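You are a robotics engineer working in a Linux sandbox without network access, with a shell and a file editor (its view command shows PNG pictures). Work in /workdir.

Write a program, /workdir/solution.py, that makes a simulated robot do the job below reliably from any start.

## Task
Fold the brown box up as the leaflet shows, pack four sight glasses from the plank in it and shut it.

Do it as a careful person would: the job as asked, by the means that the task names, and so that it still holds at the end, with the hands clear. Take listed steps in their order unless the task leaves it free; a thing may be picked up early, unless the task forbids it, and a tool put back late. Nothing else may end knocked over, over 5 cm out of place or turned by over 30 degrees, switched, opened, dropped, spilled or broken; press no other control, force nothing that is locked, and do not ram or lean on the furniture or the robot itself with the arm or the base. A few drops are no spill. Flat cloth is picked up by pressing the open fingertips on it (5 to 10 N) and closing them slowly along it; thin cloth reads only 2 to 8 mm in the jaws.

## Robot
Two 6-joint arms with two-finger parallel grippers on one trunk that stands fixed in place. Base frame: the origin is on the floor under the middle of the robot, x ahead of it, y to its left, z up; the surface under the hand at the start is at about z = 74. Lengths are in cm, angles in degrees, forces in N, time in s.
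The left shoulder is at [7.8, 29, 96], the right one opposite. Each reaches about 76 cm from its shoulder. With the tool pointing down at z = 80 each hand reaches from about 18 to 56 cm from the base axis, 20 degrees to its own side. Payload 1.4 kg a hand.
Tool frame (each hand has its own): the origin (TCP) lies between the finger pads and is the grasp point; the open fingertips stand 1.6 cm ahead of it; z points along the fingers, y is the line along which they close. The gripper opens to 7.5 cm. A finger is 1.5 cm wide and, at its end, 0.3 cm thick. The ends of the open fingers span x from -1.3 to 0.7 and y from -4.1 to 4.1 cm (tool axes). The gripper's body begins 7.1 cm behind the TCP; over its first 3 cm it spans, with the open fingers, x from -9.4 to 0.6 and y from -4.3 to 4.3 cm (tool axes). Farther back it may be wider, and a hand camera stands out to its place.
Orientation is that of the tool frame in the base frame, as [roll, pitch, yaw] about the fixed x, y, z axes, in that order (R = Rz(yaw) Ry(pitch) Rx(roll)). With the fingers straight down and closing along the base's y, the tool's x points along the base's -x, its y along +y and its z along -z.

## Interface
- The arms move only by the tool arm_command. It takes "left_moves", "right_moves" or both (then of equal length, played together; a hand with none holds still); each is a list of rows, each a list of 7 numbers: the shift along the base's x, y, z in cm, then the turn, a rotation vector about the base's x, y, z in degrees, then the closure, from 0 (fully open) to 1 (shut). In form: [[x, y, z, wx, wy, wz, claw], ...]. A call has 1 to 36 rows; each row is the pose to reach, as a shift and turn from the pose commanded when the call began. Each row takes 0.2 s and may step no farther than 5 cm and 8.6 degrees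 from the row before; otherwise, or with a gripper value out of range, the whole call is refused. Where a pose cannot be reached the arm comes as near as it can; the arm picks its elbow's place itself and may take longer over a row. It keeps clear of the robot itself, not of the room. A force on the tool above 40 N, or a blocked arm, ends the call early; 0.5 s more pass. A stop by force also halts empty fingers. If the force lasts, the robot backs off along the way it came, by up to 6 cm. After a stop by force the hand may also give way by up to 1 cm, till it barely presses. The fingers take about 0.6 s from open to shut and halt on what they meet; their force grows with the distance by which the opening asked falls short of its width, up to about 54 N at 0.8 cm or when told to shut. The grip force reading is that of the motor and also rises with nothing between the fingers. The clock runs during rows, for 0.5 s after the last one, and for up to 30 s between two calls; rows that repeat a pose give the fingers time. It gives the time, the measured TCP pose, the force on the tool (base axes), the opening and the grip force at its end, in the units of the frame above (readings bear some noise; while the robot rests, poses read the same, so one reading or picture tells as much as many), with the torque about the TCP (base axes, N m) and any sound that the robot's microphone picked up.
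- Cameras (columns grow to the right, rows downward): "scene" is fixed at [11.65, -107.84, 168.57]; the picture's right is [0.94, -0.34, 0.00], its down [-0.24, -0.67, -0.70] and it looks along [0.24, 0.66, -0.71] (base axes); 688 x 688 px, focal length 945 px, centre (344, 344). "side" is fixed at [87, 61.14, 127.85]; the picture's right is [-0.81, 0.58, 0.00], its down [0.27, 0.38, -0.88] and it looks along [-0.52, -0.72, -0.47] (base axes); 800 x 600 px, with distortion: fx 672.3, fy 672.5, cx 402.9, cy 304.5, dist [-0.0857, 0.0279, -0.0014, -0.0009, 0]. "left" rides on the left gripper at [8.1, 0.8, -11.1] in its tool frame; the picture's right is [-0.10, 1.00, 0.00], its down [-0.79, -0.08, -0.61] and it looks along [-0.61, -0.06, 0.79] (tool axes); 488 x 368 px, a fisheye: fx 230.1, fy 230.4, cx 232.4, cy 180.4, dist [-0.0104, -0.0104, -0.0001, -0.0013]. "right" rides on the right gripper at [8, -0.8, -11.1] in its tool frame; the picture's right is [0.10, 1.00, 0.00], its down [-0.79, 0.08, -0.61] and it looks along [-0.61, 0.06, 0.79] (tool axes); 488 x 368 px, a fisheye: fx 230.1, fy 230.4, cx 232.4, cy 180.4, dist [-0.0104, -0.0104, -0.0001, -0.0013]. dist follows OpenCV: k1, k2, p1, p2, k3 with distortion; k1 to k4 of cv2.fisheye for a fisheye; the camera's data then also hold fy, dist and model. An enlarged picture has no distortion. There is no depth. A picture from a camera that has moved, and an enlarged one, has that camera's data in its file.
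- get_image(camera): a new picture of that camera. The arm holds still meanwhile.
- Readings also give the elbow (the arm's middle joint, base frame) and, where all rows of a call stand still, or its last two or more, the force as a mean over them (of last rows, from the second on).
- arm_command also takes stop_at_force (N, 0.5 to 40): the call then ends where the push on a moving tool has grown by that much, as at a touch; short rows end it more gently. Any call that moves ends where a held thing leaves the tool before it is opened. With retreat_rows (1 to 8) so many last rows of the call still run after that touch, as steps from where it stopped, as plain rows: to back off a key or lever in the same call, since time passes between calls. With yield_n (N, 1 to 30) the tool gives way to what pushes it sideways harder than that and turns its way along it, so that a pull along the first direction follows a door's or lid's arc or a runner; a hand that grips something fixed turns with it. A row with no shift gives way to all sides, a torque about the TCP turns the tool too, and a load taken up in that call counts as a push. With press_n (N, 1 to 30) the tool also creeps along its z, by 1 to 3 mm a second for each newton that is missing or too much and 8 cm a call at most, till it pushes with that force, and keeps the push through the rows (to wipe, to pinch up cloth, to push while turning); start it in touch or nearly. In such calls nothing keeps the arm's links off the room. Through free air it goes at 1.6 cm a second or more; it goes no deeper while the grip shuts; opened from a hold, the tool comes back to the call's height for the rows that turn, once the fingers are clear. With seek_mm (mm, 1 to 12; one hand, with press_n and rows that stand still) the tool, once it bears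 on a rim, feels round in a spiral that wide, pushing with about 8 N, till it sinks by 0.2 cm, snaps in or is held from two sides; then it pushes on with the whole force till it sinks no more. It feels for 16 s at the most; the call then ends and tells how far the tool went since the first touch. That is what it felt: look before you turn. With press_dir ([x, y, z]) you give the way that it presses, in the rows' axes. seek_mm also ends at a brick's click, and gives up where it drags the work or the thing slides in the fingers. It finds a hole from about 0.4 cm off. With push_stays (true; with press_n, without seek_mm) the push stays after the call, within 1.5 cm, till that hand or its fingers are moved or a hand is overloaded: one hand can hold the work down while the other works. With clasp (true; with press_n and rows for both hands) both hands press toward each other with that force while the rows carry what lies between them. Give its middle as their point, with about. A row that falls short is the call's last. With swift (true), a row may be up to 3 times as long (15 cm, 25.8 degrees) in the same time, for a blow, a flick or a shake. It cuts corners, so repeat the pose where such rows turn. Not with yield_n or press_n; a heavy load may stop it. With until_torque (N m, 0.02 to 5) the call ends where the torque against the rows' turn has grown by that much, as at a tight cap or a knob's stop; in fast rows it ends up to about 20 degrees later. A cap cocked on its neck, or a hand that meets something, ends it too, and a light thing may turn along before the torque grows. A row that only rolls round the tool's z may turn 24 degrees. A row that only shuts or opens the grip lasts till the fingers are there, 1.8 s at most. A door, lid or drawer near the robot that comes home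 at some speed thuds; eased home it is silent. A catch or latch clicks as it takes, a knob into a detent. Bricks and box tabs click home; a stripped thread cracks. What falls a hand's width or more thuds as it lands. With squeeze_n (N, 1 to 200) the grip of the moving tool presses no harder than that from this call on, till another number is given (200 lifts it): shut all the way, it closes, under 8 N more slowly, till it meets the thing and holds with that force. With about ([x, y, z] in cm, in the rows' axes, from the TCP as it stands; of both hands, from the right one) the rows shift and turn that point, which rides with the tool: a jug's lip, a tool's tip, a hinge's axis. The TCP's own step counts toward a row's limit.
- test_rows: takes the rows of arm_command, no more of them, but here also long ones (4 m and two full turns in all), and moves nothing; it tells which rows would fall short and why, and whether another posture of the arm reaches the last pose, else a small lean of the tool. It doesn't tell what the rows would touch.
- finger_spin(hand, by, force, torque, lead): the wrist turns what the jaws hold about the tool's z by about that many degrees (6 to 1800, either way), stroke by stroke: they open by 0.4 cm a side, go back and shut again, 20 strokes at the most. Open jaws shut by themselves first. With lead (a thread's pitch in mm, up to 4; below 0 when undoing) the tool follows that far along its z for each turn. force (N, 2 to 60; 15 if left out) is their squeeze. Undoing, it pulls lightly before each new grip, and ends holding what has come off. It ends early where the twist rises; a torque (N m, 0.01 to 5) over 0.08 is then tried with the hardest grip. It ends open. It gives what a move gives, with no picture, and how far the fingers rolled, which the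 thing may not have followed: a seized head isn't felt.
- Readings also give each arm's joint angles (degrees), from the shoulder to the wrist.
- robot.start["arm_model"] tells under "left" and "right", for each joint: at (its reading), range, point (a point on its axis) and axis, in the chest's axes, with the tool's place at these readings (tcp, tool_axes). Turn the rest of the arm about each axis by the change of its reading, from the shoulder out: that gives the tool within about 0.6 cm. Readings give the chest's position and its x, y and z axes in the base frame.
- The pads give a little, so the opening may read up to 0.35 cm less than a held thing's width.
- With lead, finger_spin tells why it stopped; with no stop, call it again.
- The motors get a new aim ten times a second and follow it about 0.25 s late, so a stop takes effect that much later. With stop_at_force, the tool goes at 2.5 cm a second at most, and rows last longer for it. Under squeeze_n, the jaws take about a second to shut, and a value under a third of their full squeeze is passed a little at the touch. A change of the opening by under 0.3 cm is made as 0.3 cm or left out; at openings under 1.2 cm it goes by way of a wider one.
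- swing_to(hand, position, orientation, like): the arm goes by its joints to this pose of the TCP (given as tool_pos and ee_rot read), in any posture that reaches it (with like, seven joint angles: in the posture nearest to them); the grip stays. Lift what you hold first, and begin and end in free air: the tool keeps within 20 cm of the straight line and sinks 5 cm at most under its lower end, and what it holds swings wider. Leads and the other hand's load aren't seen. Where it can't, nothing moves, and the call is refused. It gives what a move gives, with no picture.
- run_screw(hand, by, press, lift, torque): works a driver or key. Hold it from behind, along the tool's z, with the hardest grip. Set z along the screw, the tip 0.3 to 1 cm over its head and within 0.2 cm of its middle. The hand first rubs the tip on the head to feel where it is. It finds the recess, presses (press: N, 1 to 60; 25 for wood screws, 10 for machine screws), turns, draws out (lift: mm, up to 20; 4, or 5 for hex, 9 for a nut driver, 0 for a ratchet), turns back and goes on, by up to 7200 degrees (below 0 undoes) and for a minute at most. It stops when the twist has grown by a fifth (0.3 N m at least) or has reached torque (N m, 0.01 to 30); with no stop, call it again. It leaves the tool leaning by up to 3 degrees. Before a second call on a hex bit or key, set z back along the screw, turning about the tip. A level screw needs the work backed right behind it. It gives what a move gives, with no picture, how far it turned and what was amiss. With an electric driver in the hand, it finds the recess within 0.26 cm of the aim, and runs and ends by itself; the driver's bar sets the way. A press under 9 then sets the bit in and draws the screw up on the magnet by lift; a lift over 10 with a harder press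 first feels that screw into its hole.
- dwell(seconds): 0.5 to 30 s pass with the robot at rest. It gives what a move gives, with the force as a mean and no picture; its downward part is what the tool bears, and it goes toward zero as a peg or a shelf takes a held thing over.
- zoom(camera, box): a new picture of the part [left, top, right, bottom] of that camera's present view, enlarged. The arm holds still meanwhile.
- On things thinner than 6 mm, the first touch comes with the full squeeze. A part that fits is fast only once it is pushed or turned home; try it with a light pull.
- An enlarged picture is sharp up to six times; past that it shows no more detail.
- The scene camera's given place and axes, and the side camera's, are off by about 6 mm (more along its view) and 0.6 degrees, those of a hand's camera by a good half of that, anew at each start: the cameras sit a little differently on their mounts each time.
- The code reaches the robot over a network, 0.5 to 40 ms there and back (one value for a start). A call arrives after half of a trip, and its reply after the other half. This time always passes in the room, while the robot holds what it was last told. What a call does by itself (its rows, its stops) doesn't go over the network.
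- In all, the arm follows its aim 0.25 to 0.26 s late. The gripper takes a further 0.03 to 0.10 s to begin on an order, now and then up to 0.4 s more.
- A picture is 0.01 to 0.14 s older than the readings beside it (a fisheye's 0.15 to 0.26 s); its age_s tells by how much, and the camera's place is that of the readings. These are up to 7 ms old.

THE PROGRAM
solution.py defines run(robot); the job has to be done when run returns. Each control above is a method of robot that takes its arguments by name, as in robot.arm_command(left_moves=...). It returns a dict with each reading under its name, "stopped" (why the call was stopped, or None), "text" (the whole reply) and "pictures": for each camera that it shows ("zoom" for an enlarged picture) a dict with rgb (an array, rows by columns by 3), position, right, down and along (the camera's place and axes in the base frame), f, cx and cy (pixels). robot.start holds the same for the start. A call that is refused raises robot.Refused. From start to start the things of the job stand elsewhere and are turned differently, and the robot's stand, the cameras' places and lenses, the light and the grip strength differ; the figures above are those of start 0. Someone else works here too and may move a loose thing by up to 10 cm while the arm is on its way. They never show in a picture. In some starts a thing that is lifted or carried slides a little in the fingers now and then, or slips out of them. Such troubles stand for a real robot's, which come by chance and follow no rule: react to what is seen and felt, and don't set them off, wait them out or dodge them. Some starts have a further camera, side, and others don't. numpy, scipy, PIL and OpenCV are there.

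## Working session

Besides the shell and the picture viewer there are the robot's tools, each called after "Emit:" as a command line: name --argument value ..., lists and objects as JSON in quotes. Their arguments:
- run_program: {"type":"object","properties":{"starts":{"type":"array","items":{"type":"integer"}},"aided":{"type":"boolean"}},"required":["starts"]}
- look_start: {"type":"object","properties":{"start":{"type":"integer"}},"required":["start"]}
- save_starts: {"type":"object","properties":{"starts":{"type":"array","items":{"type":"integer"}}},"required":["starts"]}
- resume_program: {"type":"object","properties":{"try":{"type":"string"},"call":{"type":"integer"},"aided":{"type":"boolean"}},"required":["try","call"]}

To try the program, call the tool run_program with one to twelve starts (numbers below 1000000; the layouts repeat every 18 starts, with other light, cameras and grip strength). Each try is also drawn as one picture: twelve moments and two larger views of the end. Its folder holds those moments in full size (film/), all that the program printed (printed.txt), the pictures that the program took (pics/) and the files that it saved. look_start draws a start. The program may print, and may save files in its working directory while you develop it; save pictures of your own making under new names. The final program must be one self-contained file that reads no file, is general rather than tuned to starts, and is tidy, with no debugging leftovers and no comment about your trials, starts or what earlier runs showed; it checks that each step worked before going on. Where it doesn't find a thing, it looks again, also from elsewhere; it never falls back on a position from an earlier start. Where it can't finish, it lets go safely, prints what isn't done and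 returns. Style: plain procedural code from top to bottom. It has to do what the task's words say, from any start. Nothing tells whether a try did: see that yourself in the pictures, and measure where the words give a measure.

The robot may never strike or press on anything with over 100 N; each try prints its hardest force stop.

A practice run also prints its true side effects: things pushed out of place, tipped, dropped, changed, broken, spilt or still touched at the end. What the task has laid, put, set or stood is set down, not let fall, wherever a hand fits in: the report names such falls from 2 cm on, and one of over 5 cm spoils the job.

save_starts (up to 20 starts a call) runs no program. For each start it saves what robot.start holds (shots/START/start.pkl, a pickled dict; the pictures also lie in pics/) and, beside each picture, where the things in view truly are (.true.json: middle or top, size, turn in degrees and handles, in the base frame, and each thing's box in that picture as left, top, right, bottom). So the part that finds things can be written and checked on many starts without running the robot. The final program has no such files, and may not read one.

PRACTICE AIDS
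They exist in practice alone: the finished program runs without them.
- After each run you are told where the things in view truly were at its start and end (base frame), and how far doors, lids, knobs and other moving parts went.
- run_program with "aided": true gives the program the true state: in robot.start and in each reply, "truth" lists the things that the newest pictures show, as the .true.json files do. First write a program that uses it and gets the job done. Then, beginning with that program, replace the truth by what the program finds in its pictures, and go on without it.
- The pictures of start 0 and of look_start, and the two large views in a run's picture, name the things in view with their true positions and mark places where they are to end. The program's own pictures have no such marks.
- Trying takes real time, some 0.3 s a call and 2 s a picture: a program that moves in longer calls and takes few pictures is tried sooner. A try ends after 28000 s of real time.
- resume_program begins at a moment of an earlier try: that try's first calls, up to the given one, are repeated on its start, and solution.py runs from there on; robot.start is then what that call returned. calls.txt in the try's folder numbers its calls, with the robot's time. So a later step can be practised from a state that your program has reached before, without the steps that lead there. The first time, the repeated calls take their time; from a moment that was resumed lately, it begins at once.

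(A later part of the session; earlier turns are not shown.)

```bash
cd /workdir; cat p4.py
```

```text
# ------------------------------------------------------------------------------------ taking hold and moving the box

def spot(u, v, z, T=None, F=None, **more):
    """A waypoint whose place, tool axes and force are given in the box frame."""
    B = box_frame(S.box)[0]
    return dict(p=point(u, v, z), **{key: B @ x for key, x in (('R', T), ('F', F)) if x is not None}, **more)


def finger_toward(R, way, w):
    """The fingertip that lies toward a direction, as a point of the tool."""
    return np.sign(R[:, 1] @ way) * w / 2 * EY


def outward(hand, p):
    """The azimuth from an arm's base to a point of the room."""
    return np.degrees(np.arctan2(*(p - BASE[hand])[1::-1]))


def approach(hand, waypoint_for, **unknown):
    """Hover at a waypoint that is tied to the box, look, and follow if the box is no longer where it was."""
    for _ in range(4):
        waypoint = waypoint_for()
        hover(hand, waypoint)
        see(**unknown)
        if norm(waypoint_for()['p'] - waypoint['p']) < 2:
            return
    raise Trouble('the box does not stay where it is')


def pinch(hand, u, v, turns, z, thickness):
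    """Take hold of a wall from above, in the first of these turns of the tool that suits the arm."""
    T = choose(hand, lambda T: [spot(u, v, height, T, w=4.5) for height in (z, 8)], turns)
    for _ in range(3):
        approach(hand, lambda: spot(u, v, 8, T, w=4.5))
        move(hand, spot(u, v, 7, T), spot(u, v, z), STILL, step=2)
        trim(hand)
        move(hand, dict(w=0, n=7), squeeze_n=200)
        if grip(hand) < 30:
            move(hand, dict(w=opening(hand) + 1.2, n=3), dict(w=0, n=5))
        show('pinch', hand)  # dev
        if holds(hand, thickness):
            return
        let_go(hand)
    raise Trouble('the fingers do not get hold of the wall')


def holds(hand, thickness):
    return thickness / 3 < opening(hand) < thickness + .5


def pinch_side(hand, s, v, angle=85, leans=(25, 10, 35, 0, 45)):
    u, camera = s * (8.25 + 1.5 * cosd(S.box[SIDES[s]])), 270 if hand == 'right' else 90
    pinch(hand, u, v, [tool(camera, (camera + 180, lean), (90 + 90 * s, 90 - angle)) for lean in leans], 1.4, CARD)


def pinch_front(hand):
    pinch(hand, 0, 8.35, [tool(180, (0, lean)) for lean in (25, 15, 35, 5, 45)], 1.6, 3 * CARD)


def carried(hand, states):
    """Waypoints that take the box, which the hand holds, through these states; the last becomes the box's."""
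    (B, origin), aim = box_frame(S.box), S.aim[hand]
    waypoints = []
    for state in states:
        start = S.box
        for t in (1 / 3, 2 / 3, 1):
            S.box = {**start, **{key: start[key] + t * (state[key] - start[key]) for key in state}}
            waypoints.append(spot(*(aim['p'] - origin) @ B, B.T @ aim['R']))
    return waypoints


def tipped_back(box, angle):
    """The state of a box that stood like this and is tipped about the back wall's crease."""
    B, origin = box_frame(box)
    crease = np.array([0, -8.68, CARD / 2])
    return frame_numbers(B @ rot(EX, angle), origin + B @ (crease - rot(EX, angle) @ crease))


def free_place(x, y, psi=None):
    """The place nearest to a wished one that the box can slide to without meeting anything; psi None: no turn."""
    B, origin = box_frame(S.box)
    rim = (in_room(S.box, RIM[::5], RIM_PANEL[::5]) - origin) @ B
    now = np.array([S.box['x'], S.box['y'], S.box['psi']])
    turns = [now[2]] if psi is None else psi + np.arange(-20, 31, 5)
    places = np.array([now, *product(x + np.arange(-7, 9), y + np.arange(-15, 6), turns)])
    path = np.linspace(now, places, 5)
    room = clearance(rim[rim[:, 2] < 4] @ np.swapaxes(rot(UP, path[..., 2]), -1, -2) + path[:, :, None]).min(-1)
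    lack = (np.linspace(np.minimum(room[0], 2.5) - .5, 2, 5) - room).clip(0).max(0)
    off = norm((places - [x, y, now[2] if psi is None else psi]) * [1, .7, .2])
    too_near = x - 1 - places[:, 0]
    too_far = places[:, 0] + 8.25 * cosd(places[:, 2]) - 14 * sind(places[:, 2]) - S.edge - 37
    cost = off + 3 * too_near.clip(0) + 3 * too_far.clip(0) + 15 * lack
    return dict(zip(('x', 'y', 'psi'), places[np.argmin(cost)]))


def is_near(place, shift=2.5):
    return norm([place[key] - S.box[key] for key in 'xy']) < shift and abs(place['psi'] - S.box['psi']) < 7


def drag_blank(x, y, near):
    """Slide the flat blank with the open fingertips pressed on its base."""
    for _ in range(3):
        if is_near(free_place(x, y), near):
            return
        a = outward('right', point(0, -2, 0)) - S.box['psi']
        T = choose('right', lambda T: [spot(0, -2, z, T) for z in (0, 7)],
                   [tool(270), *(tool(a + 180, (a, lean)) for lean in (15, 30, 45))])
        approach('right', lambda: spot(0, -2, 7, T, w=OPEN))
        place = free_place(x, y)
        shift = np.array([place['x'] - S.box['x'], place['y'] - S.box['y'], 0])
        land('right', point(0, -2, CARD), box_frame(S.box)[0] @ T)
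        press('right', 9)
        aim = S.aim['right']
        move('right', dict(F=aim['F'] - 5 * shift / (norm(shift) + .1)), dict(p=aim['p'] + shift), step=.7)
        lift('right')
        S.box.update(place)
        see()


def shift_box(x, y, psi):
    """Slide the box by its near wall, unless it is close enough to the place."""
    if is_near(free_place(x, y, psi)):
        return
    stand_by('left')
    pinch_side('right', -1, -2)
    move('right', *carried('right', [free_place(x, y, psi)]), step=1.5, turn=4)
    trim('right')
    let_go('right')
    see()


# ------------------------------------------------------------------------------------------------- the side walls
# The open hand stands across a crease. The inner finger pins the card down while the hand closes and rolls about
# that fingertip, so that the outer finger swings the flap up by its edge.

LEVEL = -2.2  # the roll at which one fingertip stands on the card and the other on the table


def rolled(s, roll, span, **more):
    """A waypoint that rolls the right hand about its inner fingertip, its camera staying on the side it is on."""
    R = facing(90 * np.sign(S.aim['right']['R'][:, 0] @ vector(0, 1, 0)), (90 - 90 * s, roll))
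    return dict(R=R, at=finger_toward(R, vector(-s, 0, 0), span), **more)


def stand_over(s, v, mirrored=False):
    """Hover across a side crease, with the camera toward the end of the box that suits the arm; tells which."""
    def waypoint(end, roll=5, z=7.5):
        return spot(s * 8, v * -end if mirrored else v, z, tool(90 * end, (90 - 90 * s, roll)), w=OPEN)

    end = choose('right', lambda end: [waypoint(end), waypoint(end, -5, 0), waypoint(end, 36, 2)], (-1, 1), 6)
    approach('right', lambda: waypoint(end))
    return end


def prise_wall(s, end):
    """Give a flat wall its first bend, by the edge of an ear."""
    hand, out, newtons, roll = 'right', vector(s, 0, 0), 24, LEVEL - 3
    way = rolled(s, roll, -OPEN)
    land(hand, point(s * 13, end * 11.3, 0), way['R'], way['at'])
    press(hand, 7, 2)
    move(hand, dict(F=S.aim[hand]['F'] + 4 * out), dict(p=S.aim[hand]['p'] - 1.4 * out), step=.3)
    press(hand, newtons)
    while roll < LEVEL + 6 and load_centre(hand) @ out > 1.5:
        roll += .6
        move(hand, rolled(s, roll, -OPEN, F=keep_pressing(hand, newtons)))
    steer_by(hand, ZERO)
    while S.aim[hand]['w'] > 5.6 and grip(hand) < 11:
        move(hand, dict(w=S.aim[hand]['w'] - .35, F=keep_pressing(hand, newtons)), squeeze_n=200)
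    steer_by(hand, rolled(s, 0, opening(hand) + .6)['at'])
    S.aim[hand]['w'] = 0.
    text = f'prise level {roll:.1f} w {opening(hand)} g {grip(hand)}'  # dev
    for more, push in ((11, 4), (22, 4), (33, 0)):
        way = rolled(s, roll + more, opening(hand) + .4, F=keep_pressing(hand, newtons) + push * out)
        through = move(hand, way, turn=6, squeeze_n=14)
        text += f' {opening(hand)}/{force(hand)[2]:.0f}'  # dev
        if not through or opening(hand) < 4:
            break
    print(text)  # dev


def bend_wall(s, end, deepest):
    """Bend a wall that stands off the table farther, well past upright if it stands high enough to be pushed over."""
    hand, angle, newtons, roll = 'right', S.box[SIDES[s]], 21, 36
    gap = min(4.5, 6.5 - 4.23 * cosd(angle))
    way = rolled(s, 0, OPEN + .6)
    land(hand, point(s * (7.95 - gap), 2 * end, CARD), way['R'], way['at'])
    press(hand, newtons)
    while S.aim[hand]['w'] > gap + .6 and grip(hand) < 7:
        w = S.aim[hand]['w'] - .35
        move(hand, rolled(s, 0, w + .6, w=w, F=keep_pressing(hand, newtons)))
    S.aim[hand]['w'] = 0.
    text = f'bend {angle:.0f} gap {gap:.1f} w {opening(hand)}'  # dev
    for step, push in ((10, 5), (23, 0), (roll, 0)):
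        way = rolled(s, step, opening(hand) + .2, F=keep_pressing(hand, newtons) + vector(s * push, 0, 0))
        if not move(hand, way, turn=5, squeeze_n=12):
            return
        text += f' {opening(hand)}/{force(hand)[2]:.0f}'  # dev
    if angle > 20:
        S.aim[hand]['w'], least = opening(hand), (gap - .4) * sind(deepest) / sind(deepest - roll - 2)
        for w in np.linspace(opening(hand), least, max(2, int((opening(hand) - least) / .45) + 1))[1:]:
            if not move(hand, rolled(s, roll, w + .6, F=keep_pressing(hand, newtons), w=w, n=2), squeeze_n=35):
                return
            text += f' {opening(hand)}/{force(hand)[2]:.0f}'  # dev
        wait(8)
    print(text, end=' '), peek('held')  # dev


def raise_wall(s):
    """Work a side wall up stroke by stroke, looking across at it after each."""
    name, deepest, stuck = SIDES[s], 150, False
    for _ in range(12):
        angle = S.box[name]
        if angle > 76 - (deepest - 150) / 3:
            return
        flat = angle < (14 if stuck else 6)
        if flat and s < 0:
            drag_blank(max(27, S.edge + 2.5) + 13 * cosd(S.box['psi']) + 11.3 * abs(sind(S.box['psi'])), -18, 2)
        else:
            drag_blank(max(39 + 2 * s, S.edge + 10), -18, 3.5)
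        end = stand_over(s, -11 if flat else -3, True)
        if flat:
            prise_wall(s, end)
        else:
            bend_wall(s, end, deepest)
            deepest += 5 * (angle > 50)
        S.aim['right']['w'] = opening('right')
        move('right', rolled(s, 18, OPEN + .6, F=6 * UP, n=4, w=OPEN),
             rolled(s, 14, OPEN + .6, F=ZERO, p=S.aim['right']['p'] + 6.5 * UP), squeeze_n=200)
        hover('right', choose('right', lambda way: [way], [
            spot(s * u, 3 * end, 7.5, tool(90 * end, (90 - 90 * s, roll)), w=OPEN)
            for u, roll in ((0, 30), (0, 20), (3, 30), (3, 15), (6, 10))]))
        S.box[name + ' back ear'] = 2.
        see({name: 15, name + ' back ear': 5}, {name: (8, 30, 55, 80)})
        stuck = not flat and S.box[name] < angle + 3
    raise Trouble(f'the {name} side wall does not stand')


def raise_side_walls():
    stand_by('left')
    raise_wall(-1)
    if S.box['far'] < 6:
        shift_box(max(42, S.edge + 10), -18, -6)
    raise_wall(1)
```

```bash
cd /workdir; cat p5.py
```

```text
# ------------------------------------------------------------------------------------------- the ears and the front

EARS = {'far back ear': (1, -1), 'near back ear': (-1, -1), 'near front ear': (-1, 1), 'far front ear': (1, 1)}
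EAR_IN = 66  # the least angle of an ear that has gone in


def sweep_ear(hand, name):
    """Swing an ear in with the pad of an open finger, which lifts it a little where it has to pass onto the base."""
    (s, end), w = EARS[name], 3.6
    angles = np.linspace(min(0, S.box[name]), 155 + 5 * end, 11)

    def waypoint(T, angle, up=0, off=0):
        normal = np.array([s * cosd(angle), end * sind(angle), 0])
        behind = off + 1.2 * abs(sind(angle)) + .7 * max(0, -cosd(angle))
        u, v, _ = 4.1 * np.array([-s * sind(angle), end * cosd(angle), 0]) + behind * normal
        z, push = np.interp(angle, (45, 105, 150), (1.2, 2, 1.3)), np.interp(angle, (0, 15, 155), (0, 1.5, 4))
        at = finger_toward(T, s * EX, w)
        z += max(0, 2 * T[2] @ at - .3)  # the other finger has to clear the base
        return spot(s * 8.55 + u, end * 8.33 + v, z + up, T, push * normal, w=w, at=at)

    T = choose(hand, lambda T: [waypoint(T, angle, up, 1.5 * (angle <= 0)) for angle in angles[::5] for up in (0, 5.7)],
               [tool(90 * end - yaw, (-90 * end, lean), (90 + 90 * s, side))
                for side, yaw, lean in product((8, -4, -15), (0, 10, -10, 20), (33, 40, 26))], 3)
    print(['T', name[:8], fs(T[2, 1:], 2)])  # dev
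    hover(hand, waypoint(T, angles[0], 5.7, 1.7))
    move(hand, waypoint(T, angles[0], 0, 1.9), *(waypoint(T, angle) for angle in angles), dict(n=4), step=1)
    show('ear', hand), peek('bent')  # dev
    move(hand, waypoint(T, 110), waypoint(T, 95, 5.7), step=2)
    S.box[name] = 85.


def turn_ears_in():
    """One hand holds a side wall while the other swings in the ears that are still out."""
    out = [name for name in EARS if S.box[name] < EAR_IN]
    if not out or S.box['front'] > 40:
        return
    for hand, s, v, names in (('right', -1, 6, ('far back ear', 'near back ear')),
                              ('left', -1, -5, ('near front ear',)), ('left', 1, -5, ('far front ear',))):
        if set(names) & set(out):
            shift_box(max(39.5, S.edge + 9), -17, -3)
            stand_by(hand)
            pinch_side(OTHER[hand], s, v, 83, (36, 29, 42, 20))
            for name in names:
                if name in out:
                    sweep_ear(hand, name)
            stand_by(hand)
            let_go(OTHER[hand])
    take_stock(*EARS)
    if min(S.box[name] for name in EARS) < EAR_IN:
        raise Trouble('an ear has not gone in')


def roll_front():
    """Tip the box back, get a finger under the inner wall, and roll it up, over and down between the side walls."""
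    hand, u = 'left', -4

    def waypoint(v, z, lean=45, w=0., Fv=0, Fz=0):
        return spot(u, v, z, tool(180, (0, side), (270, lean)), (0, Fv, Fz), w=w, at=-w / 2 * EY)

    def arc(angle, radius, push):
        c, s = cosd(angle), sind(angle)
        return dict(waypoint(8.65 + radius * c, radius * s, 45, 0, push * s, -push * c), n=3)

    def push_on(way, behind, most):
        if not move(hand, way, step=.7, turn=4) or (here(hand) - way['p']) @ behind > most:
            show('lag', hand), peek('lag')  # dev
            move(hand, dict(p=here(hand) + vector(0, 2, 2), F=ZERO), spot(u, 18, 10))
            raise Trouble('the front wall does not give way')
        print(f"{(here(hand) - way['p']) @ behind:.1f}", end=' ')  # dev

    shift_box(max(39.5, S.edge + 9), -17, -3)
    pinch_side('right', 1, -4, 83)
    side = choose(hand, lambda side: [spot(u, v, z, tool(180, (0, side), (270, lean)), w=0.)
                                      for v, z, lean in ((20.5, 3.9, 45), (8.3, 1.4, 0))], (34, 28, 22), 2)
    flat, hold, R = dict(S.box), S.aim['right']['p'], rot(vector(1, 0, 0), -4) @ S.aim['right']['R']
    hover(hand, waypoint(21.5, 10))
    move('right', *carried('right', [tipped_back(flat, 18)]), turn=3)
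    S.box = flat
    move(hand, waypoint(20.5, 3.9))
    trim(hand)
    move(hand, waypoint(15, 3.5), step=1)
    move_hands({hand: [arc(angle, 7, 2) for angle in (34, 44, 54)], 'right': [dict(p=hold, R=R, F=9 * UP, n=3)]})
    for angle, radius in ((66, 7.1), (78, 7.3), (90, 7.5)):
        push_on(arc(angle, radius, 3), vector(0, 1, 0), 1.2)
    move('right', dict(p=hold - vector(.2, 0, 0), R=rot(vector(0, 1, 0), -8) @ R))  # the far wall comes upright
    trim(hand, 1)
    peek('90'), show('', hand), show('', 'right')  # dev
    for way in ((6.9, 7.7, 38, 4.4, 3, 2), (5.5, 6.5, 30, 5.2, 2, 3), (5, 4.9, 22, 5.1, 1, 5), (5, 3.4, 12, 4.3, 1, 5),
                (5.5, 2.1, 3, 3.4, 1, 5), (6.3, 1.4, 0, 2.4, 1, 4)):
        push_on(waypoint(*way), UP, 2.3)
    move(hand, spot(u, 8.3, 1.4, F=ZERO, w=0., at=ZERO, n=5), dict(n=3), squeeze_n=200)
    peek('shut'), show('', hand)  # dev
    if not holds(hand, 3 * CARD) or here(hand)[2] > TABLE + 3:
        raise Trouble('the inner wall has not rolled over the ears')
    let_go('right')
    S.box.update({name: 90. for name in EARS if 'front' in name}, front=90., top=75., inner=105., far=88., near=88.)


def tabs_home():
    return S.heard.count('click') >= 2


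def click_tabs():
    """Press the front wall's ridge down while the left hand squeezes the inner wall's tabs into their slots."""
    stand_by('right')
    move('left', *carried('left', [free_place(max(39.5, S.edge + 10), -14, -5)]), step=1.5, turn=4)
    trim('left')
    for u, v, newtons in ((6.5, 7.9, 19), (6.6, 8.3, 25), (6.4, 7.7, 28)):
        see()
        T = choose('right', lambda T: [spot(u, v, z, T, w=0) for z in (4.3, 7)],
                   [tool(270, (90, lean), (180, side)) for side, lean in product((10, 18, 24), (2, 10, 18, 26))])
        hover('right', spot(u, v, 7, T, w=0.))
        move('right', spot(u, v, 5.4))
        touch_down('right', TABLE + 4.8)
        press('right', newtons)
        for squeeze in (15, 40, 40):
            if not tabs_home():
                move('left', dict(w=1.6, n=3))
                move('left', dict(w=0., n=6), squeeze_n=squeeze)
                peek(f'sq {squeeze}'), show('', 'right')  # dev
        if tabs_home():
            move('left', dict(w=2.5, n=3))
            press('right', 23, 2)
            wait(4)
            peek('sunk'), show('', 'right')  # dev
        lift('right')
        stand_by('right')
        if tabs_home():
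            return let_go('left')
    raise Trouble('the tabs of the inner wall have not clicked home')


def make_front():
    if not tabs_home():
        if S.retries and S.box['front'] < 40:
            S.box.update({name: min(S.box[name], EAR_IN - 1) for name in EARS if 'front' in name})
        turn_ears_in()
        roll_front()
        click_tabs()
    S.box.update({name: 90. for name in EARS if 'front' in name}, front=90., top=86., inner=94., far=89., near=89.)


# ------------------------------------------------------------------------------------- the lid's wings and its tuck

FLAPS = {  # where the fingertips take a flap in the flat drawing, how far it is rolled, the tool's camera and heading
    'far wing': (10, -25.35, 120, ((180, 90), (165, 75))),
    'near wing': (-10, -25.35, 120, ((0, 90), (345, 75), (155, 65), (140, 50))),
    'tuck': (0, -30.85, 112, ((145, 55), (135, 45)))}
CREASED, UPRIGHT = 30, 70  # the least angles that the tuck and the wings are to keep
PROPPED = dict(x=1, y=1, z=.7, psi=3, pitch=3, roll=3, back=3, lid=2)


def propped(stance):
    """The box frame for a stance: the place x, y, z of the front wall's foot, then psi and pitch."""
    B = rot(UP, stance[..., 3]) @ rot(EX, -stance[..., 4])
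    return B, stance[..., :3] + TABLE * UP - 8.8 * B[..., 1]


def at_flap(name, T, angle, back=0, **more):
    """A waypoint that takes a flap by its faces, or stands back from that."""
    R, t = panel_frames(dict(S.box, **{name: angle}))[name]
    return dict(p=t + R @ ([*FLAPS[name][:2], CARD / 2] - back * T[:, 2]), R=R @ T, **more)


def best_stance(name):
    """The stance of the tray in the left hand, and the right tool's turn, that leave most room to roll a flap."""
    (B0, origin0), most = box_frame(S.box), FLAPS[name][2]
    card = (in_room(S.box, RIM[::12], RIM_PANEL[::12]) - origin0) @ B0

    def merit(stances, T):
        B, origin = propped(stances)
        rooms = []
        for hand, waypoints in (('left', [S.aim['left']]), ('right', [at_flap(name, T, *x) for x in (
                (0, 5.5), (0, 0), (most / 2, 0), (.75 * most, 0), (most, 0), (60, 5.5))])):
            p, R = tip_poses(waypoints)
            q = motors_for(hand, origin[:, None] + (p - origin0) @ B0 @ np.swapaxes(B, 1, 2), B[:, None] @ B0.T @ R)
            rooms.append(reach_room(hand, q).min(1))
            if hand == 'left':
                body = balls(hand, q[:, 0], 1)[:, 16:, 2] - BALL_RADIUS[16:]
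                rooms.append(3 * (body.min(1) - TABLE - 2.5))
        points = origin[:, None] + card @ np.swapaxes(B, 1, 2)
        beside = np.where(points[..., 2] < TABLE + 4, clearance(points), S.edge + 38 - points[..., 0])
        rooms += [4 * (beside.min(1) - .5), 1.5 * shelf_gap(points).min(1)]
        return np.min(rooms, 0)

    chance, found = np.random.default_rng(0), []
    for (camera, heading), z in product(FLAPS[name][3], (.3, 5.5)):
        T = tool(camera, (heading, 90))
        low, high = np.array([(34, -20, z, -65, 22), (54, 2 + z, z, 10, 55)])
        stances = chance.uniform(low, high, (500, 5))
        for scatter in (.08, .04, .02):
            best = stances[np.argsort(-merit(stances, T))[:8]]
            stances = np.clip(best + scatter * (high - low) * chance.normal(size=(20, 8, 5)), low, high).reshape(-1, 5)
        room = merit(best[:1], T)[0]
        found.append((min(room, 4.5) - z / 2.5 + room / 50, best[0], T, room))
    print(name, max(found, key=lambda f: f[0])[3].round(1), max(found, key=lambda f: f[0])[1].round(0), max(found, key=lambda f: f[0])[2][:, 0].round(1))  # dev
    return max(found, key=lambda f: f[0])[1:3]


def take_stance(stance):
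    """Move the tray in the left hand to a stance, with the lid well off the table on the way."""
    now = np.array([*point(0, 8.8, 0) - TABLE * UP, S.box['psi'], S.box['pitch']])
    up, over = now.copy(), stance.copy()
    up[2] = over[2] = max(now[2], stance[2], .6)
    up[4], over[4] = max(now[4], 22), max(stance[4], 22)
    move('left', *carried('left', [frame_numbers(*propped(x)) for x in (up, over, stance)]), step=2.5, turn=6)
    trim('left')


def crease_flap(name):
    """Take a flap of the raised lid by its faces and roll it about its crease."""
    hand, most = 'right', FLAPS[name][2]
    park(hand)
    stance, T = best_stance(name)
    take_stance(stance)
    watch(hand, at_flap(name, T, 0)['p'], range(180, 300, 20), (35, 50, 20), (22, 28))
    if not holds('left', 3 * CARD):
        raise Trouble('the box has slipped out of the fingers')
    see(PROPPED, cameras=(*HANDS, 'scene'))
    hover(hand, at_flap(name, T, 0, 5.5, w=7.))
    move(hand, at_flap(name, T, 0), step=1.5)
    trim(hand)
    move(hand, dict(w=0., n=7), squeeze_n=25)
    show(name, hand)  # dev
    move(hand, *(at_flap(name, T, angle) for angle in np.linspace(0, most, 9)[1:]), turn=6)
    rolled_over = holds(hand, CARD)
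    peek('rolled')  # dev
    move(hand, *(at_flap(name, T, angle) for angle in (97, 79, 61)))
    move(hand, dict(w=2.5, n=3), at_flap(name, T, 61, 5.5))
    S.box[name] = 56. * rolled_over


def crease_lid(names):
    """The left hand props the tray on its front edge, lid up, where the right hand can roll the lid's flaps."""
    place = free_place(max(38, S.edge + 11), -12, -8)
    pinch_front('left')
    try:
        for name in names * 2:
            if S.box[name] < CREASED:
                crease_flap(name)
    finally:
        park('right')
        if holds('left', 3 * CARD):
            foot = [place['x'], place['y'], 0] + 8.8 * rot(UP, place['psi'])[:, 1]
            take_stance(np.array([*foot, place['psi'], 0]))
        S.box.update(z=0., pitch=0., roll=0., back=0., lid=0.)
        let_go('left')
    stand_by('left')


def flatten_wing(s):
    """Press a creased wing over flat on the lid, so that it springs back no farther than upright."""
    hand, name, newtons = 'right', SIDES[s] + ' wing', 22
    stand_over(s, -22)
    way = rolled(s, 10, OPEN)
    land(hand, point(s * 3.3, -22, CARD), way['R'], way['at'], 5)
    press(hand, newtons)
    for push, part in ((3, ((6.4, 19), (5.3, 30))), (0, ((4.1, 36), (3.2, 36))), (0, ((2.6, 31), (2.1, 19), (2, 5)))):
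        F = keep_pressing(hand, newtons) + vector(s * push, 0, 0)
        if not move(hand, *(rolled(s, roll, w, w=w, F=F, n=2) for w, roll in part), squeeze_n=30):
            break
    wait(1.5)
    peek('held')  # dev
    move(hand, rolled(s, 30, 3, w=3., F=8 * UP, n=2), rolled(s, 30, OPEN, w=OPEN, n=4),
         dict(p=S.aim[hand]['p'] + 7 * UP, F=ZERO), squeeze_n=200)
    S.box[name] = 95.


def fold_lid_flaps():
    flat = [name for name in FLAPS if S.box[name] < CREASED]
    if flat:
        crease_lid(flat)
    for s in (-1, 1):
        if CREASED <= S.box[SIDES[s] + ' wing'] < UPRIGHT:
            flatten_wing(s)
    take_stock(*FLAPS)
    if min(S.box['far wing'] - UPRIGHT, S.box['near wing'] - UPRIGHT, S.box['tuck'] - CREASED) < -3 * S.retries:
        raise Trouble('a flap of the lid has sprung back')
    S.box.update({'far wing': 95., 'near wing': 95., 'tuck': 55.})


def bend_back_wall():
    """Tip the tray back over its back wall, which stays raised a little afterwards."""
    if S.box['back'] < 15:
        pinch_front('right')
        flat = dict(S.box)
        move('right', *carried('right', [tipped_back(flat, angle) for angle in (27, 54, 80)]), turn=6)
        peek('pitched')  # dev
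        move('right', *carried('right', [tipped_back(flat, angle) for angle in (54, 27, 0)]), turn=7)
        let_go('right')
        S.box['back'] = 24.
        take_stock('back')
    if S.box['back'] < 15:
        raise Trouble('the back wall has sprung back')
```

```bash
cd /workdir; cat p6.py p7.py; cat dbg.py
```

```text
# -------------------------------------------------------------------------------------------------------- packing

PLACES = np.array([(3.3, -3.4), (-3.3, -3.4), (3.3, 3.1), (-3.3, 3.1),  # the best first
                   *product(np.arange(-4, 4.1, .5), np.arange(-4, 3.6, .5))])
GRASP_HEIGHT = .55  # of the fingertips over what a glass stands on
CARRY_HEIGHT = 5.3  # of a glass's foot over the table
CIRCLE = rot(UP, np.arange(0, 360, 10))[:, :, 0]
FINGER_EDGES = np.vstack([np.linspace((x, y, 0), (far, y, -7), 18)
                          for y in (-3.3, 3.3) for x, far in ((.6, .6), (0, -3.5), (-.8, -7.8))])


def in_box_frame(points):
    B, origin = box_frame(S.box)
    return (np.reshape(points, (-1, 3)) - origin) @ B


def off_middle(foot):
    """How far a glass stands from the middle of the box, along u or v."""
    return np.abs(in_box_frame(foot)[0, :2] + [0, .5]).max()


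def glasses_in_box():
    """The glasses that stand well inside the box, and those that stand in the way of the lid's flaps."""
    watch('left', point(0, 2, 2), (110, 125, 140, 95), (65, 55), (36, 42))
    feet = find_glasses(see(dict(back=5))[0], CARD)
    print('in box', in_box_frame(feet)[:, :2].round(1).tolist())  # dev
    return [g for g in feet if off_middle(g) < 5.1], [g for g in feet if 5.1 <= off_middle(g) < 8]


def loose_glasses(in_vain):
    """Look round the box for glasses, passing over the places where a closer look has found none."""
    for u, v in ((0, 24), (-12, 26), (12, 30), (0, 44), (0, 8), (0, -12)):
        watch('left', point(u, v, 2), (110, 125, 140, 155, 170, 95), (65, 55), (36, 42))
        feet = [g for g in find_glasses(*look('left'), PLANK_HEIGHT)
                if off_middle(g) > 9 and all(norm(g - miss) > 2 for miss in in_vain)]
        print('loose', np.round(feet, 1).tolist())  # dev
        if feet:
            return feet
    raise Trouble('there is no further glass to be seen')


def at_glass(foot, R, height=0, **more):
    """A waypoint at which the hand holds a glass that stands at this foot, or above that."""
    return dict(p=foot + (GRASP_HEIGHT + height) * UP, R=R, **more)


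def way_of_carrying(foot, goal, glasses):
    """The most room there is to carry a glass level to its place, the hand for it, and its turns at both ends."""
    rim = in_room(S.box, RIM, RIM_PANEL)
    rings = [g + GLASS_HEIGHT * UP + GLASS_RADIUS * CIRCLE for g in glasses if g is not foot]
    things = cKDTree(np.vstack([rim[rim[:, 2] > TABLE + 1], *rings]))
    offsets = np.arange(-110, 111, 10)

    def best_turn(hand, lean, p):
        R = rot(UP, outward(hand, p) + offsets) @ tool(180, (0, lean))
        q = np.array([motors_for(hand, p + (GRASP_HEIGHT + height) * UP, R) for height in (0, 7)])
        body = (things.query(balls(hand, q[0], 6))[0] - BALL_RADIUS)[:, 16:].min(1)
        fingers = things.query(p + GRASP_HEIGHT * UP + FINGER_EDGES @ np.swapaxes(R, 1, 2))[0].min(1)
        shelf = [shelf_gap(tips[..., None, :] + 1.2 * FINGER_EDGES @ np.swapaxes(axes, -1, -2)).min((0, 2)) - .5
                 for tips, axes in (links(hand, q)[:2], pose_at(hand, q))]
        room = np.min([reach_room(hand, q).min(0), 2 * body, 4 * fingers - 1, *shelf], 0)
        room = room.clip(max=3.5) - np.abs(offsets) / 200
        return room.max(), R[np.argmax(room)]

    ways = []
    for hand, lean in product(HANDS, range(-13, 56, 5)):
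        rooms, turns = zip(*(best_turn(hand, lean, p) for p in (foot, goal)))
        ways.append((min(rooms) - abs(lean - 12) / 100 + (hand == 'left'), hand, *turns))
    return max(ways, key=lambda way: way[0])


def glass_near(hand, foot):
    """The foot of the glass that the hand's camera sees nearest to a place, if there is one close by."""
    view, = look(hand)
    around = CIRCLE * (GLASS_RADIUS + .6)
    for floor in (PLANK_HEIGHT, CARD, 0):
        for g in find_glasses(view, floor):
            on_table = sample(view['table'], to_pixels(view, view['camera'], g + around)).mean() > .35
            on_card = norm(in_room(S.box, FACE, FACE_PANEL) - g).min() < 1.5
            if norm(g - foot) < 4 and floor == (CARD if on_card else 0 if on_table else PLANK_HEIGHT):
                return g
    return None


def holds_glass(hand):
    return 4.4 < opening(hand) < 5.8 and grip(hand) > 8


def close_in(hand, foot, R):
    """Hover over a glass and look from close by where its foot is; None if there is no glass."""
    for _ in range(3):
        hover(hand, at_glass(foot, R, 7, w=OPEN))
        expected, foot = foot, glass_near(hand, foot)
        if foot is None or norm(foot - expected) < 1.5:
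            break
    return foot


def pick_glass(hand, foot, R):
    """Take a glass and lift it; tells whether the hand has it."""
    glass_truth(foot)  # dev
    move(hand, at_glass(foot, R, 2.5), STILL, step=2)
    trim(hand, 2)
    move(hand, at_glass(foot, R), STILL, step=1)
    trim(hand, 1)
    move(hand, dict(w=0., n=7), squeeze_n=25)
    show('glass', hand)  # dev
    if holds_glass(hand):
        move(hand, at_glass(foot, R, TABLE + CARRY_HEIGHT - foot[2]), STILL, step=2)
        trim(hand, 1)
    return holds_glass(hand)


def set_glass(hand, place, R):
    """Carry the glass over its place in the box, look again, and set it down unless it has got lost."""
    for _ in range(3):
        goal = point(*place, CARD)
        move(hand, at_glass(goal, R, CARRY_HEIGHT - CARD), STILL, step=2.5, turn=6)
        trim(hand, 2)
        if not holds_glass(hand):
            return
        see()
        if norm(point(*place, CARD) - goal) < .8:
            move(hand, at_glass(goal, R, 1), step=1.2)
            move(hand, at_glass(goal, R), STILL, step=.4)
            show('set', hand)  # dev
            return
    raise Trouble('the box does not stay where it is')


def pack_glasses():
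    in_vain = []
    for _ in range(10):
        packed, astray = glasses_in_box()
        if len(packed) >= 4:
            return
        gaps = cdist(PLACES, [(99, 99), *in_box_frame(packed)[:, :2]]).min(1)
        place = PLACES[np.argmax(np.minimum(gaps, 2 * GLASS_RADIUS + .6))]
        feet = astray or loose_glasses(in_vain)
        ways = [(*way_of_carrying(foot, point(*place, CARD), feet + packed), foot) for foot in feet]
        _, hand, R, R_in_box, seen = max(ways, key=lambda way: min(way[0], 3.5) - norm(way[4] - BASE['left']) / 200)
        print('way', hand, f'{_:.1f}', fs(R[:, 2], 2), fs(seen))  # dev
        if hand == 'right':
            park('left')
        foot = close_in(hand, seen, R)
        if foot is None:
            in_vain.append(seen)
        elif pick_glass(hand, foot, R):
            set_glass(hand, place, R_in_box)
        let_go(hand, max(6.2, opening(hand)))
        if hand == 'right':
            stand_by(hand)
    raise Trouble('the four glasses are not all in the box')


# ------------------------------------------------------------------------------------------------ shutting the lid

ON_TOP = tool(165, (75, 25))  # the right tool's turn on the lid once that is nearly down


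def on_lid(angle, distance, T):
    """A waypoint on the outer face of the lid, at this angle to the upright back wall."""
    return spot(0, -8.68 + distance * sind(angle) - .25 * cosd(angle),
                4.5 + distance * cosd(angle) + .25 * sind(angle), T)


def swing_lid(angle, distance):
    """Push the lid on to an angle with the right fingertips, this far from its crease."""
    move('right', on_lid(angle, distance, tool(165, (75, max(25, 45 - angle / 4)))), step=.7)
    trim('right', 1)
    peek(f'L{angle}'), show('', 'right')  # dev
    if norm(force('right')) > 24:
        raise Trouble('the lid jams')


def raise_lid():
    """The left hand keeps the box from sliding while the right one gets under the lid and stands the back wall up."""
    stop = tool(180, (270, 50))
    stand_by('right')
    approach('left', lambda: spot(0, 12, 8, stop, w=0.), spread=dict(back=5))
    move('left', spot(0, 11, 3.6), STILL)
    trim('left')
    move('left', spot(0, 9, 3.6), step=1)
    trim('left')
    T = choose('right', lambda T: [spot(0, v, z, T, w=0.) for v, z in ((-35, 10), (-33, 2.2), (-27.5, 2.2))],
               [tool(a + 90, (a, lean)) for lean in (55, 48) for a in (60, 45, 75, 30, 90, 105)], 1.6)
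    hover('right', spot(0, -35, 10, T, w=0.))
    move('right', spot(0, -33, 2.2), STILL)
    trim('right')
    move('right', spot(0, -27.5, 2.2), spot(0, -27, 6), spot(0, -23, 10), spot(0, -15, 9), step=1.5)
    move('right', spot(0, -11, 7.5, tool(165, (75, 45))), spot(0, -9, 7.5), step=1)
    trim('right', 1)
    peek('up'), show('', 'right')  # dev
    for angle, distance in ((20, 4), (40, 5.5), (55, 7.5), (68, 9.5), (75, 10)):
        swing_lid(angle, distance)


def tuck_in():
    """The left fingers push the tuck's edge in over the front wall, and the lid is brought down behind them."""
    guide = choose('left', lambda T: [spot(0, v, 5.3, T, w=0.) for v in (11.5, 7)],
                   [tool(180, (0, side), (270, lean)) for lean in (20, 28, 36) for side in (0, 15, 30)])
    move('left', spot(0, 12, 4), spot(0, 11.8, 5.4, guide), STILL)
    trim('left')
    move('left', spot(0, 9.3, 5.4), spot(0, 8.3, 5.4, F=(0, 3, 1)), step=.5)
    move('left', spot(0, 6.9, 5.3), step=.4)
    trim('left', 1)
    peek('guided'), show('', 'left'), show('', 'right')  # dev
    swing_lid(79, 10.2)
    move_hands({'left': [spot(0, 7.4, 5.2, n=3)], 'right': [dict(on_lid(82, 10.3, ON_TOP), n=3)]})
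    trim('right', 1)
    move('left', spot(0, 11, 6, F=ZERO), spot(0, 13, 8), step=1)


def press_lid():
    """Press the lid home, and hold it there while its creases settle."""
    swing_lid(85, 10.8)
    swing_lid(88, 11.3)
    move('right', on_lid(90, 11.6, ON_TOP), step=.4)
    press('right', 12, 2)
    peek('pressed'), show('', 'right')  # dev
    wait(10)
    lift('right', 14)


def shut_lid():
    if S.box['back'] + S.box['lid'] < 160:
        raise_lid()
        tuck_in()
    else:
        approach('right', lambda: dict(on_lid(68, 10, ON_TOP), w=0.))
    press_lid()
    S.box.update({name: 90. for name in PANELS if name != 'base'}, back=88.)
    for hand in HANDS:
        stand_by(hand)
    views = see(dict(lid=12, back=2))
    if S.box['back'] + S.box['lid'] < 175.5 or credit(views, dict(S.box, tuck=10.)) > credit(views, S.box) + 15:
        raise Trouble('the lid is not shut with its tuck inside')


# -------------------------------------------------------------------------------------------------- the whole job

STEPS = (  # what is to be done, how, and the panels that a failed try may leave at any angle
    ('find the flat box', calibrate, ()),
    ('raise the side walls', raise_side_walls, ('near', 'far')),
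    ('turn the ears in', turn_ears_in, tuple(EARS)),
    ('roll the front wall over and click it home', make_front, ('front', 'top', 'inner', *EARS)),
    ("fold the lid's wings and tuck", fold_lid_flaps, tuple(FLAPS)),
    ('bend the back wall', bend_back_wall, ('back',)),
    ('pack four sight glasses', pack_glasses, ('back',)),
    ('shut the lid', shut_lid, ('back', 'lid', 'tuck')))


def withdraw():
    """Set down a glass that is being held, open both hands and lift them off the work."""
    for hand in HANDS:
        take_over(hand, S.aim[hand]['w'])
        with suppress(Trouble, S.robot.Refused):
            if holds_glass(hand):
                move(hand, dict(p=np.r_[here(hand)[:2], TABLE + GRASP_HEIGHT]), step=.4, stop_at_force=10)
            let_go(hand, min(OPEN, opening(hand) + 2))


def succeeds(step, panels):
    """Try a step a few times, with a fresh look at the box after each try that fails."""
    for S.retries in range(4):
        try:
            if S.retries and panels:
                take_stock(*panels)
            step()
            return True
        except (Trouble, S.robot.Refused) as trouble:
            print('Trouble:', trouble)
            print([f'{f.name}:{f.lineno}' for f in traceback.extract_tb(trouble.__traceback__)][1:]), peek('trouble')  # dev
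            withdraw()
    return False


def run(robot):
    begin(robot)
    for i, (_, step, panels) in enumerate(STEPS):
        if not succeeds(step, panels):
            print('Not done:', '; '.join(task for task, _, _ in STEPS[i:]))
            return
    print('The box is folded, packed and shut.')


# ================================================================================================ development hooks
import pickle, base64, zlib, time as _time, traceback, re as _re
np.set_printoptions(precision=2,suppress=True,linewidth=170)
NAMES={'left side':'far','right side':'near','left front ear':'far front ear','right front ear':'near front ear','left back ear':'far back ear','right back ear':'near back ear','front wall':'front','wall top':'top','inner wall':'inner','back wall':'back','lid':'lid','lid flap':'tuck','left lid wing':'far wing','right lid wing':'near wing'}
ABBR={'far':'F','near':'N','far front ear':'Ffe','near front ear':'Nfe','far back ear':'Fbe','near back ear':'Nbe','front':'fr','top':'top','inner':'in','back':'bk','lid':'lid','tuck':'tk','far wing':'Fw','near wing':'Nw'}
D=SimpleNamespace(glasses=[],calls=0,T={},fresh={},looks=0,side=True,quiet=set(),last={})
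def fs(v,n=1): return ' '.join(f'{x:.{n}f}' for x in v)
def where(): return ' '.join(f'{f.name}:{f.lineno}' for f in traceback.extract_stack() if 'solution' in f.filename and f.name not in ('where','move','move_hands','g','run','<lambda>'))
_print=print
def print(*a,**k):
    with open('log.txt','a') as f: _print(*a,**k,file=f)
class Spy:
    def __init__(s,robot): s.robot=robot; s.start=robot.start; s.Refused=robot.Refused
    def __getattr__(s,name):
        f=getattr(s.robot,name)
        def g(**k):
            D.calls+=1; r=f(**k)
            if name=='get_image':
                D.glasses=[t for t in r.get('truth') or [] if t['name']=='sight glass']
                for t in r.get('truth') or []: D.T[t['name'].replace('brown box ','')]={**t,'when':S.reading['time']}
            if name=='arm_command':
                if r['stopped']: print('   STOP',D.calls,r['stopped'][:60],where())
                if r.get('heard'): print('   heard',r['heard'],where())
                for key in r:
                    if 'out of reach' in key: print('   SHORT',key,str(r[key])[:150],where())
            open('trace.txt','a').write(f"{D.calls} {name} {where()} "+(' | '.join(f"{h[0]} {fs(r[h+'_tool_pos'])} F {fs(r[h+'_contact_force'],0)} w {r[h+'_opening']} g {r[h+'_finger_force']}" for h in HANDS) if 'left_tool_pos' in r else '')+'\n')
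            return r
        return g
def true_state(fresh=True):
    T={k:t for k,t in D.T.items() if not fresh or t['when']>=S.reading['time']-.01}; x={}
    if 'brown box' in T: t=T['brown box']; x.update(x=t['centre'][0],y=t['centre'][1],psi=t['yaw']%360-180,tilt=t['tilt'])
    for k,n in NAMES.items():
        if k in T: x[n]=T[k]['now']
    return x
def peek(tag,picture=True):
    if picture and D.T:
        try: S.robot.get_image(camera='side' if D.side else 'scene')
        except S.robot.Refused: D.side=False; S.robot.get_image(camera='scene')
    x=true_state(); o=[]
    if 'x' in x: o.append(f"box {x['x']} {x['y']} {x['psi']:.0f}"+(f" tilt {x['tilt']}" if x['tilt'] else f" (e {S.box['x']-x['x']:.2f} {S.box['y']-x['y']:.2f} {S.box['psi']-x['psi']:.1f})"))
    for n,a in ABBR.items():
        if n in x and (abs(x[n]-D.last.get(n,0))>2.5 or (not picture and abs(x[n]-S.box[n])>6)):
            o.append(f'{a} {x[n]:.0f}'+(f'({S.box[n]:.0f})' if not picture else '')); D.last[n]=x[n]
    if not D.T: o.append(f"est {fs([S.box[k] for k in ('x','y','psi')])}")
    print('==',tag,f"#{D.calls} t{S.reading['time']:.0f}",*o)
def show(tag,h):
    B,o=box_frame(S.box); a=S.aim[h]
    print(f'  {tag} {h[0]}',fs(B.T@(here(h)-o),2),'|e',fs(B.T@(here(h)-a['p'])),'|r',fs(B.T@rotvec(pose(h)[1]@a['R'].T),0),'|F',fs(B.T@force(h),0),'|',opening(h),grip(h))
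_look=look
def look(*names):
    views=_look(*names); D.looks+=1
    pickle.dump(dict(views=[(v['name'],v['picture']) for v in views],reading={k:v for k,v in S.reading.items() if k not in ('text','pictures','truth')},box=dict(S.box),state={k:v for k,v in vars(S).items() if k not in ('robot','reading','clear','box')},error=S.error,true=true_state(),stale=true_state(False),T=D.T,glasses=D.glasses,where=where()),open(f'look{D.calls:04d}.pkl','wb'))
    return views
_see=see
def see(*a,**k):
    views=_see(*a,**k); peek('see '+where().split()[-2],False); return views
def checkpoint(tag):
    pickle.dump(({k:v for k,v in vars(S).items() if k not in ('robot','reading')},vars(D)),open(f'cp{D.calls:04d}_{tag}.pkl','wb'))
def run(robot):
    begin(Spy(robot))
    if RESUME:
        s,d=pickle.loads(zlib.decompress(base64.b64decode(RESUME[min(RESUME,key=lambda t:abs(t-robot.start['time']))]))); vars(S).update(s); vars(D).update(d)
        S.retries=0
        if s.get('retake'): [take_over(h,opening(h)) for h in HANDS]; del S.retake
    for step in DEV:
        t=_time.process_time()
        try:
            if step.isdigit():
                _,f,panels=STEPS[int(step)]; step=f.__name__
                if not succeeds(f,panels): raise Trouble('gave up')
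            else: exec(step,globals())
        except Trouble as e:
            _print('TROUBLE',e); print('TROUBLE',e,[f'{f.name}:{f.lineno}' for f in traceback.extract_tb(e.__traceback__)][2:]); peek('end'); return
        print('--',step[:40],f"done #{D.calls} t{S.reading['time']:.0f} cpu {_time.process_time()-t:.0f}"); checkpoint(_re.sub(r'\W','',step)[:24])
def glass_truth(foot):
    g=[np.array(t['centre']) for t in D.glasses]
    if g: e=foot+UP-min(g,key=lambda x:norm(x-foot)); print('glass error',fs(e,2),end=' ')
```

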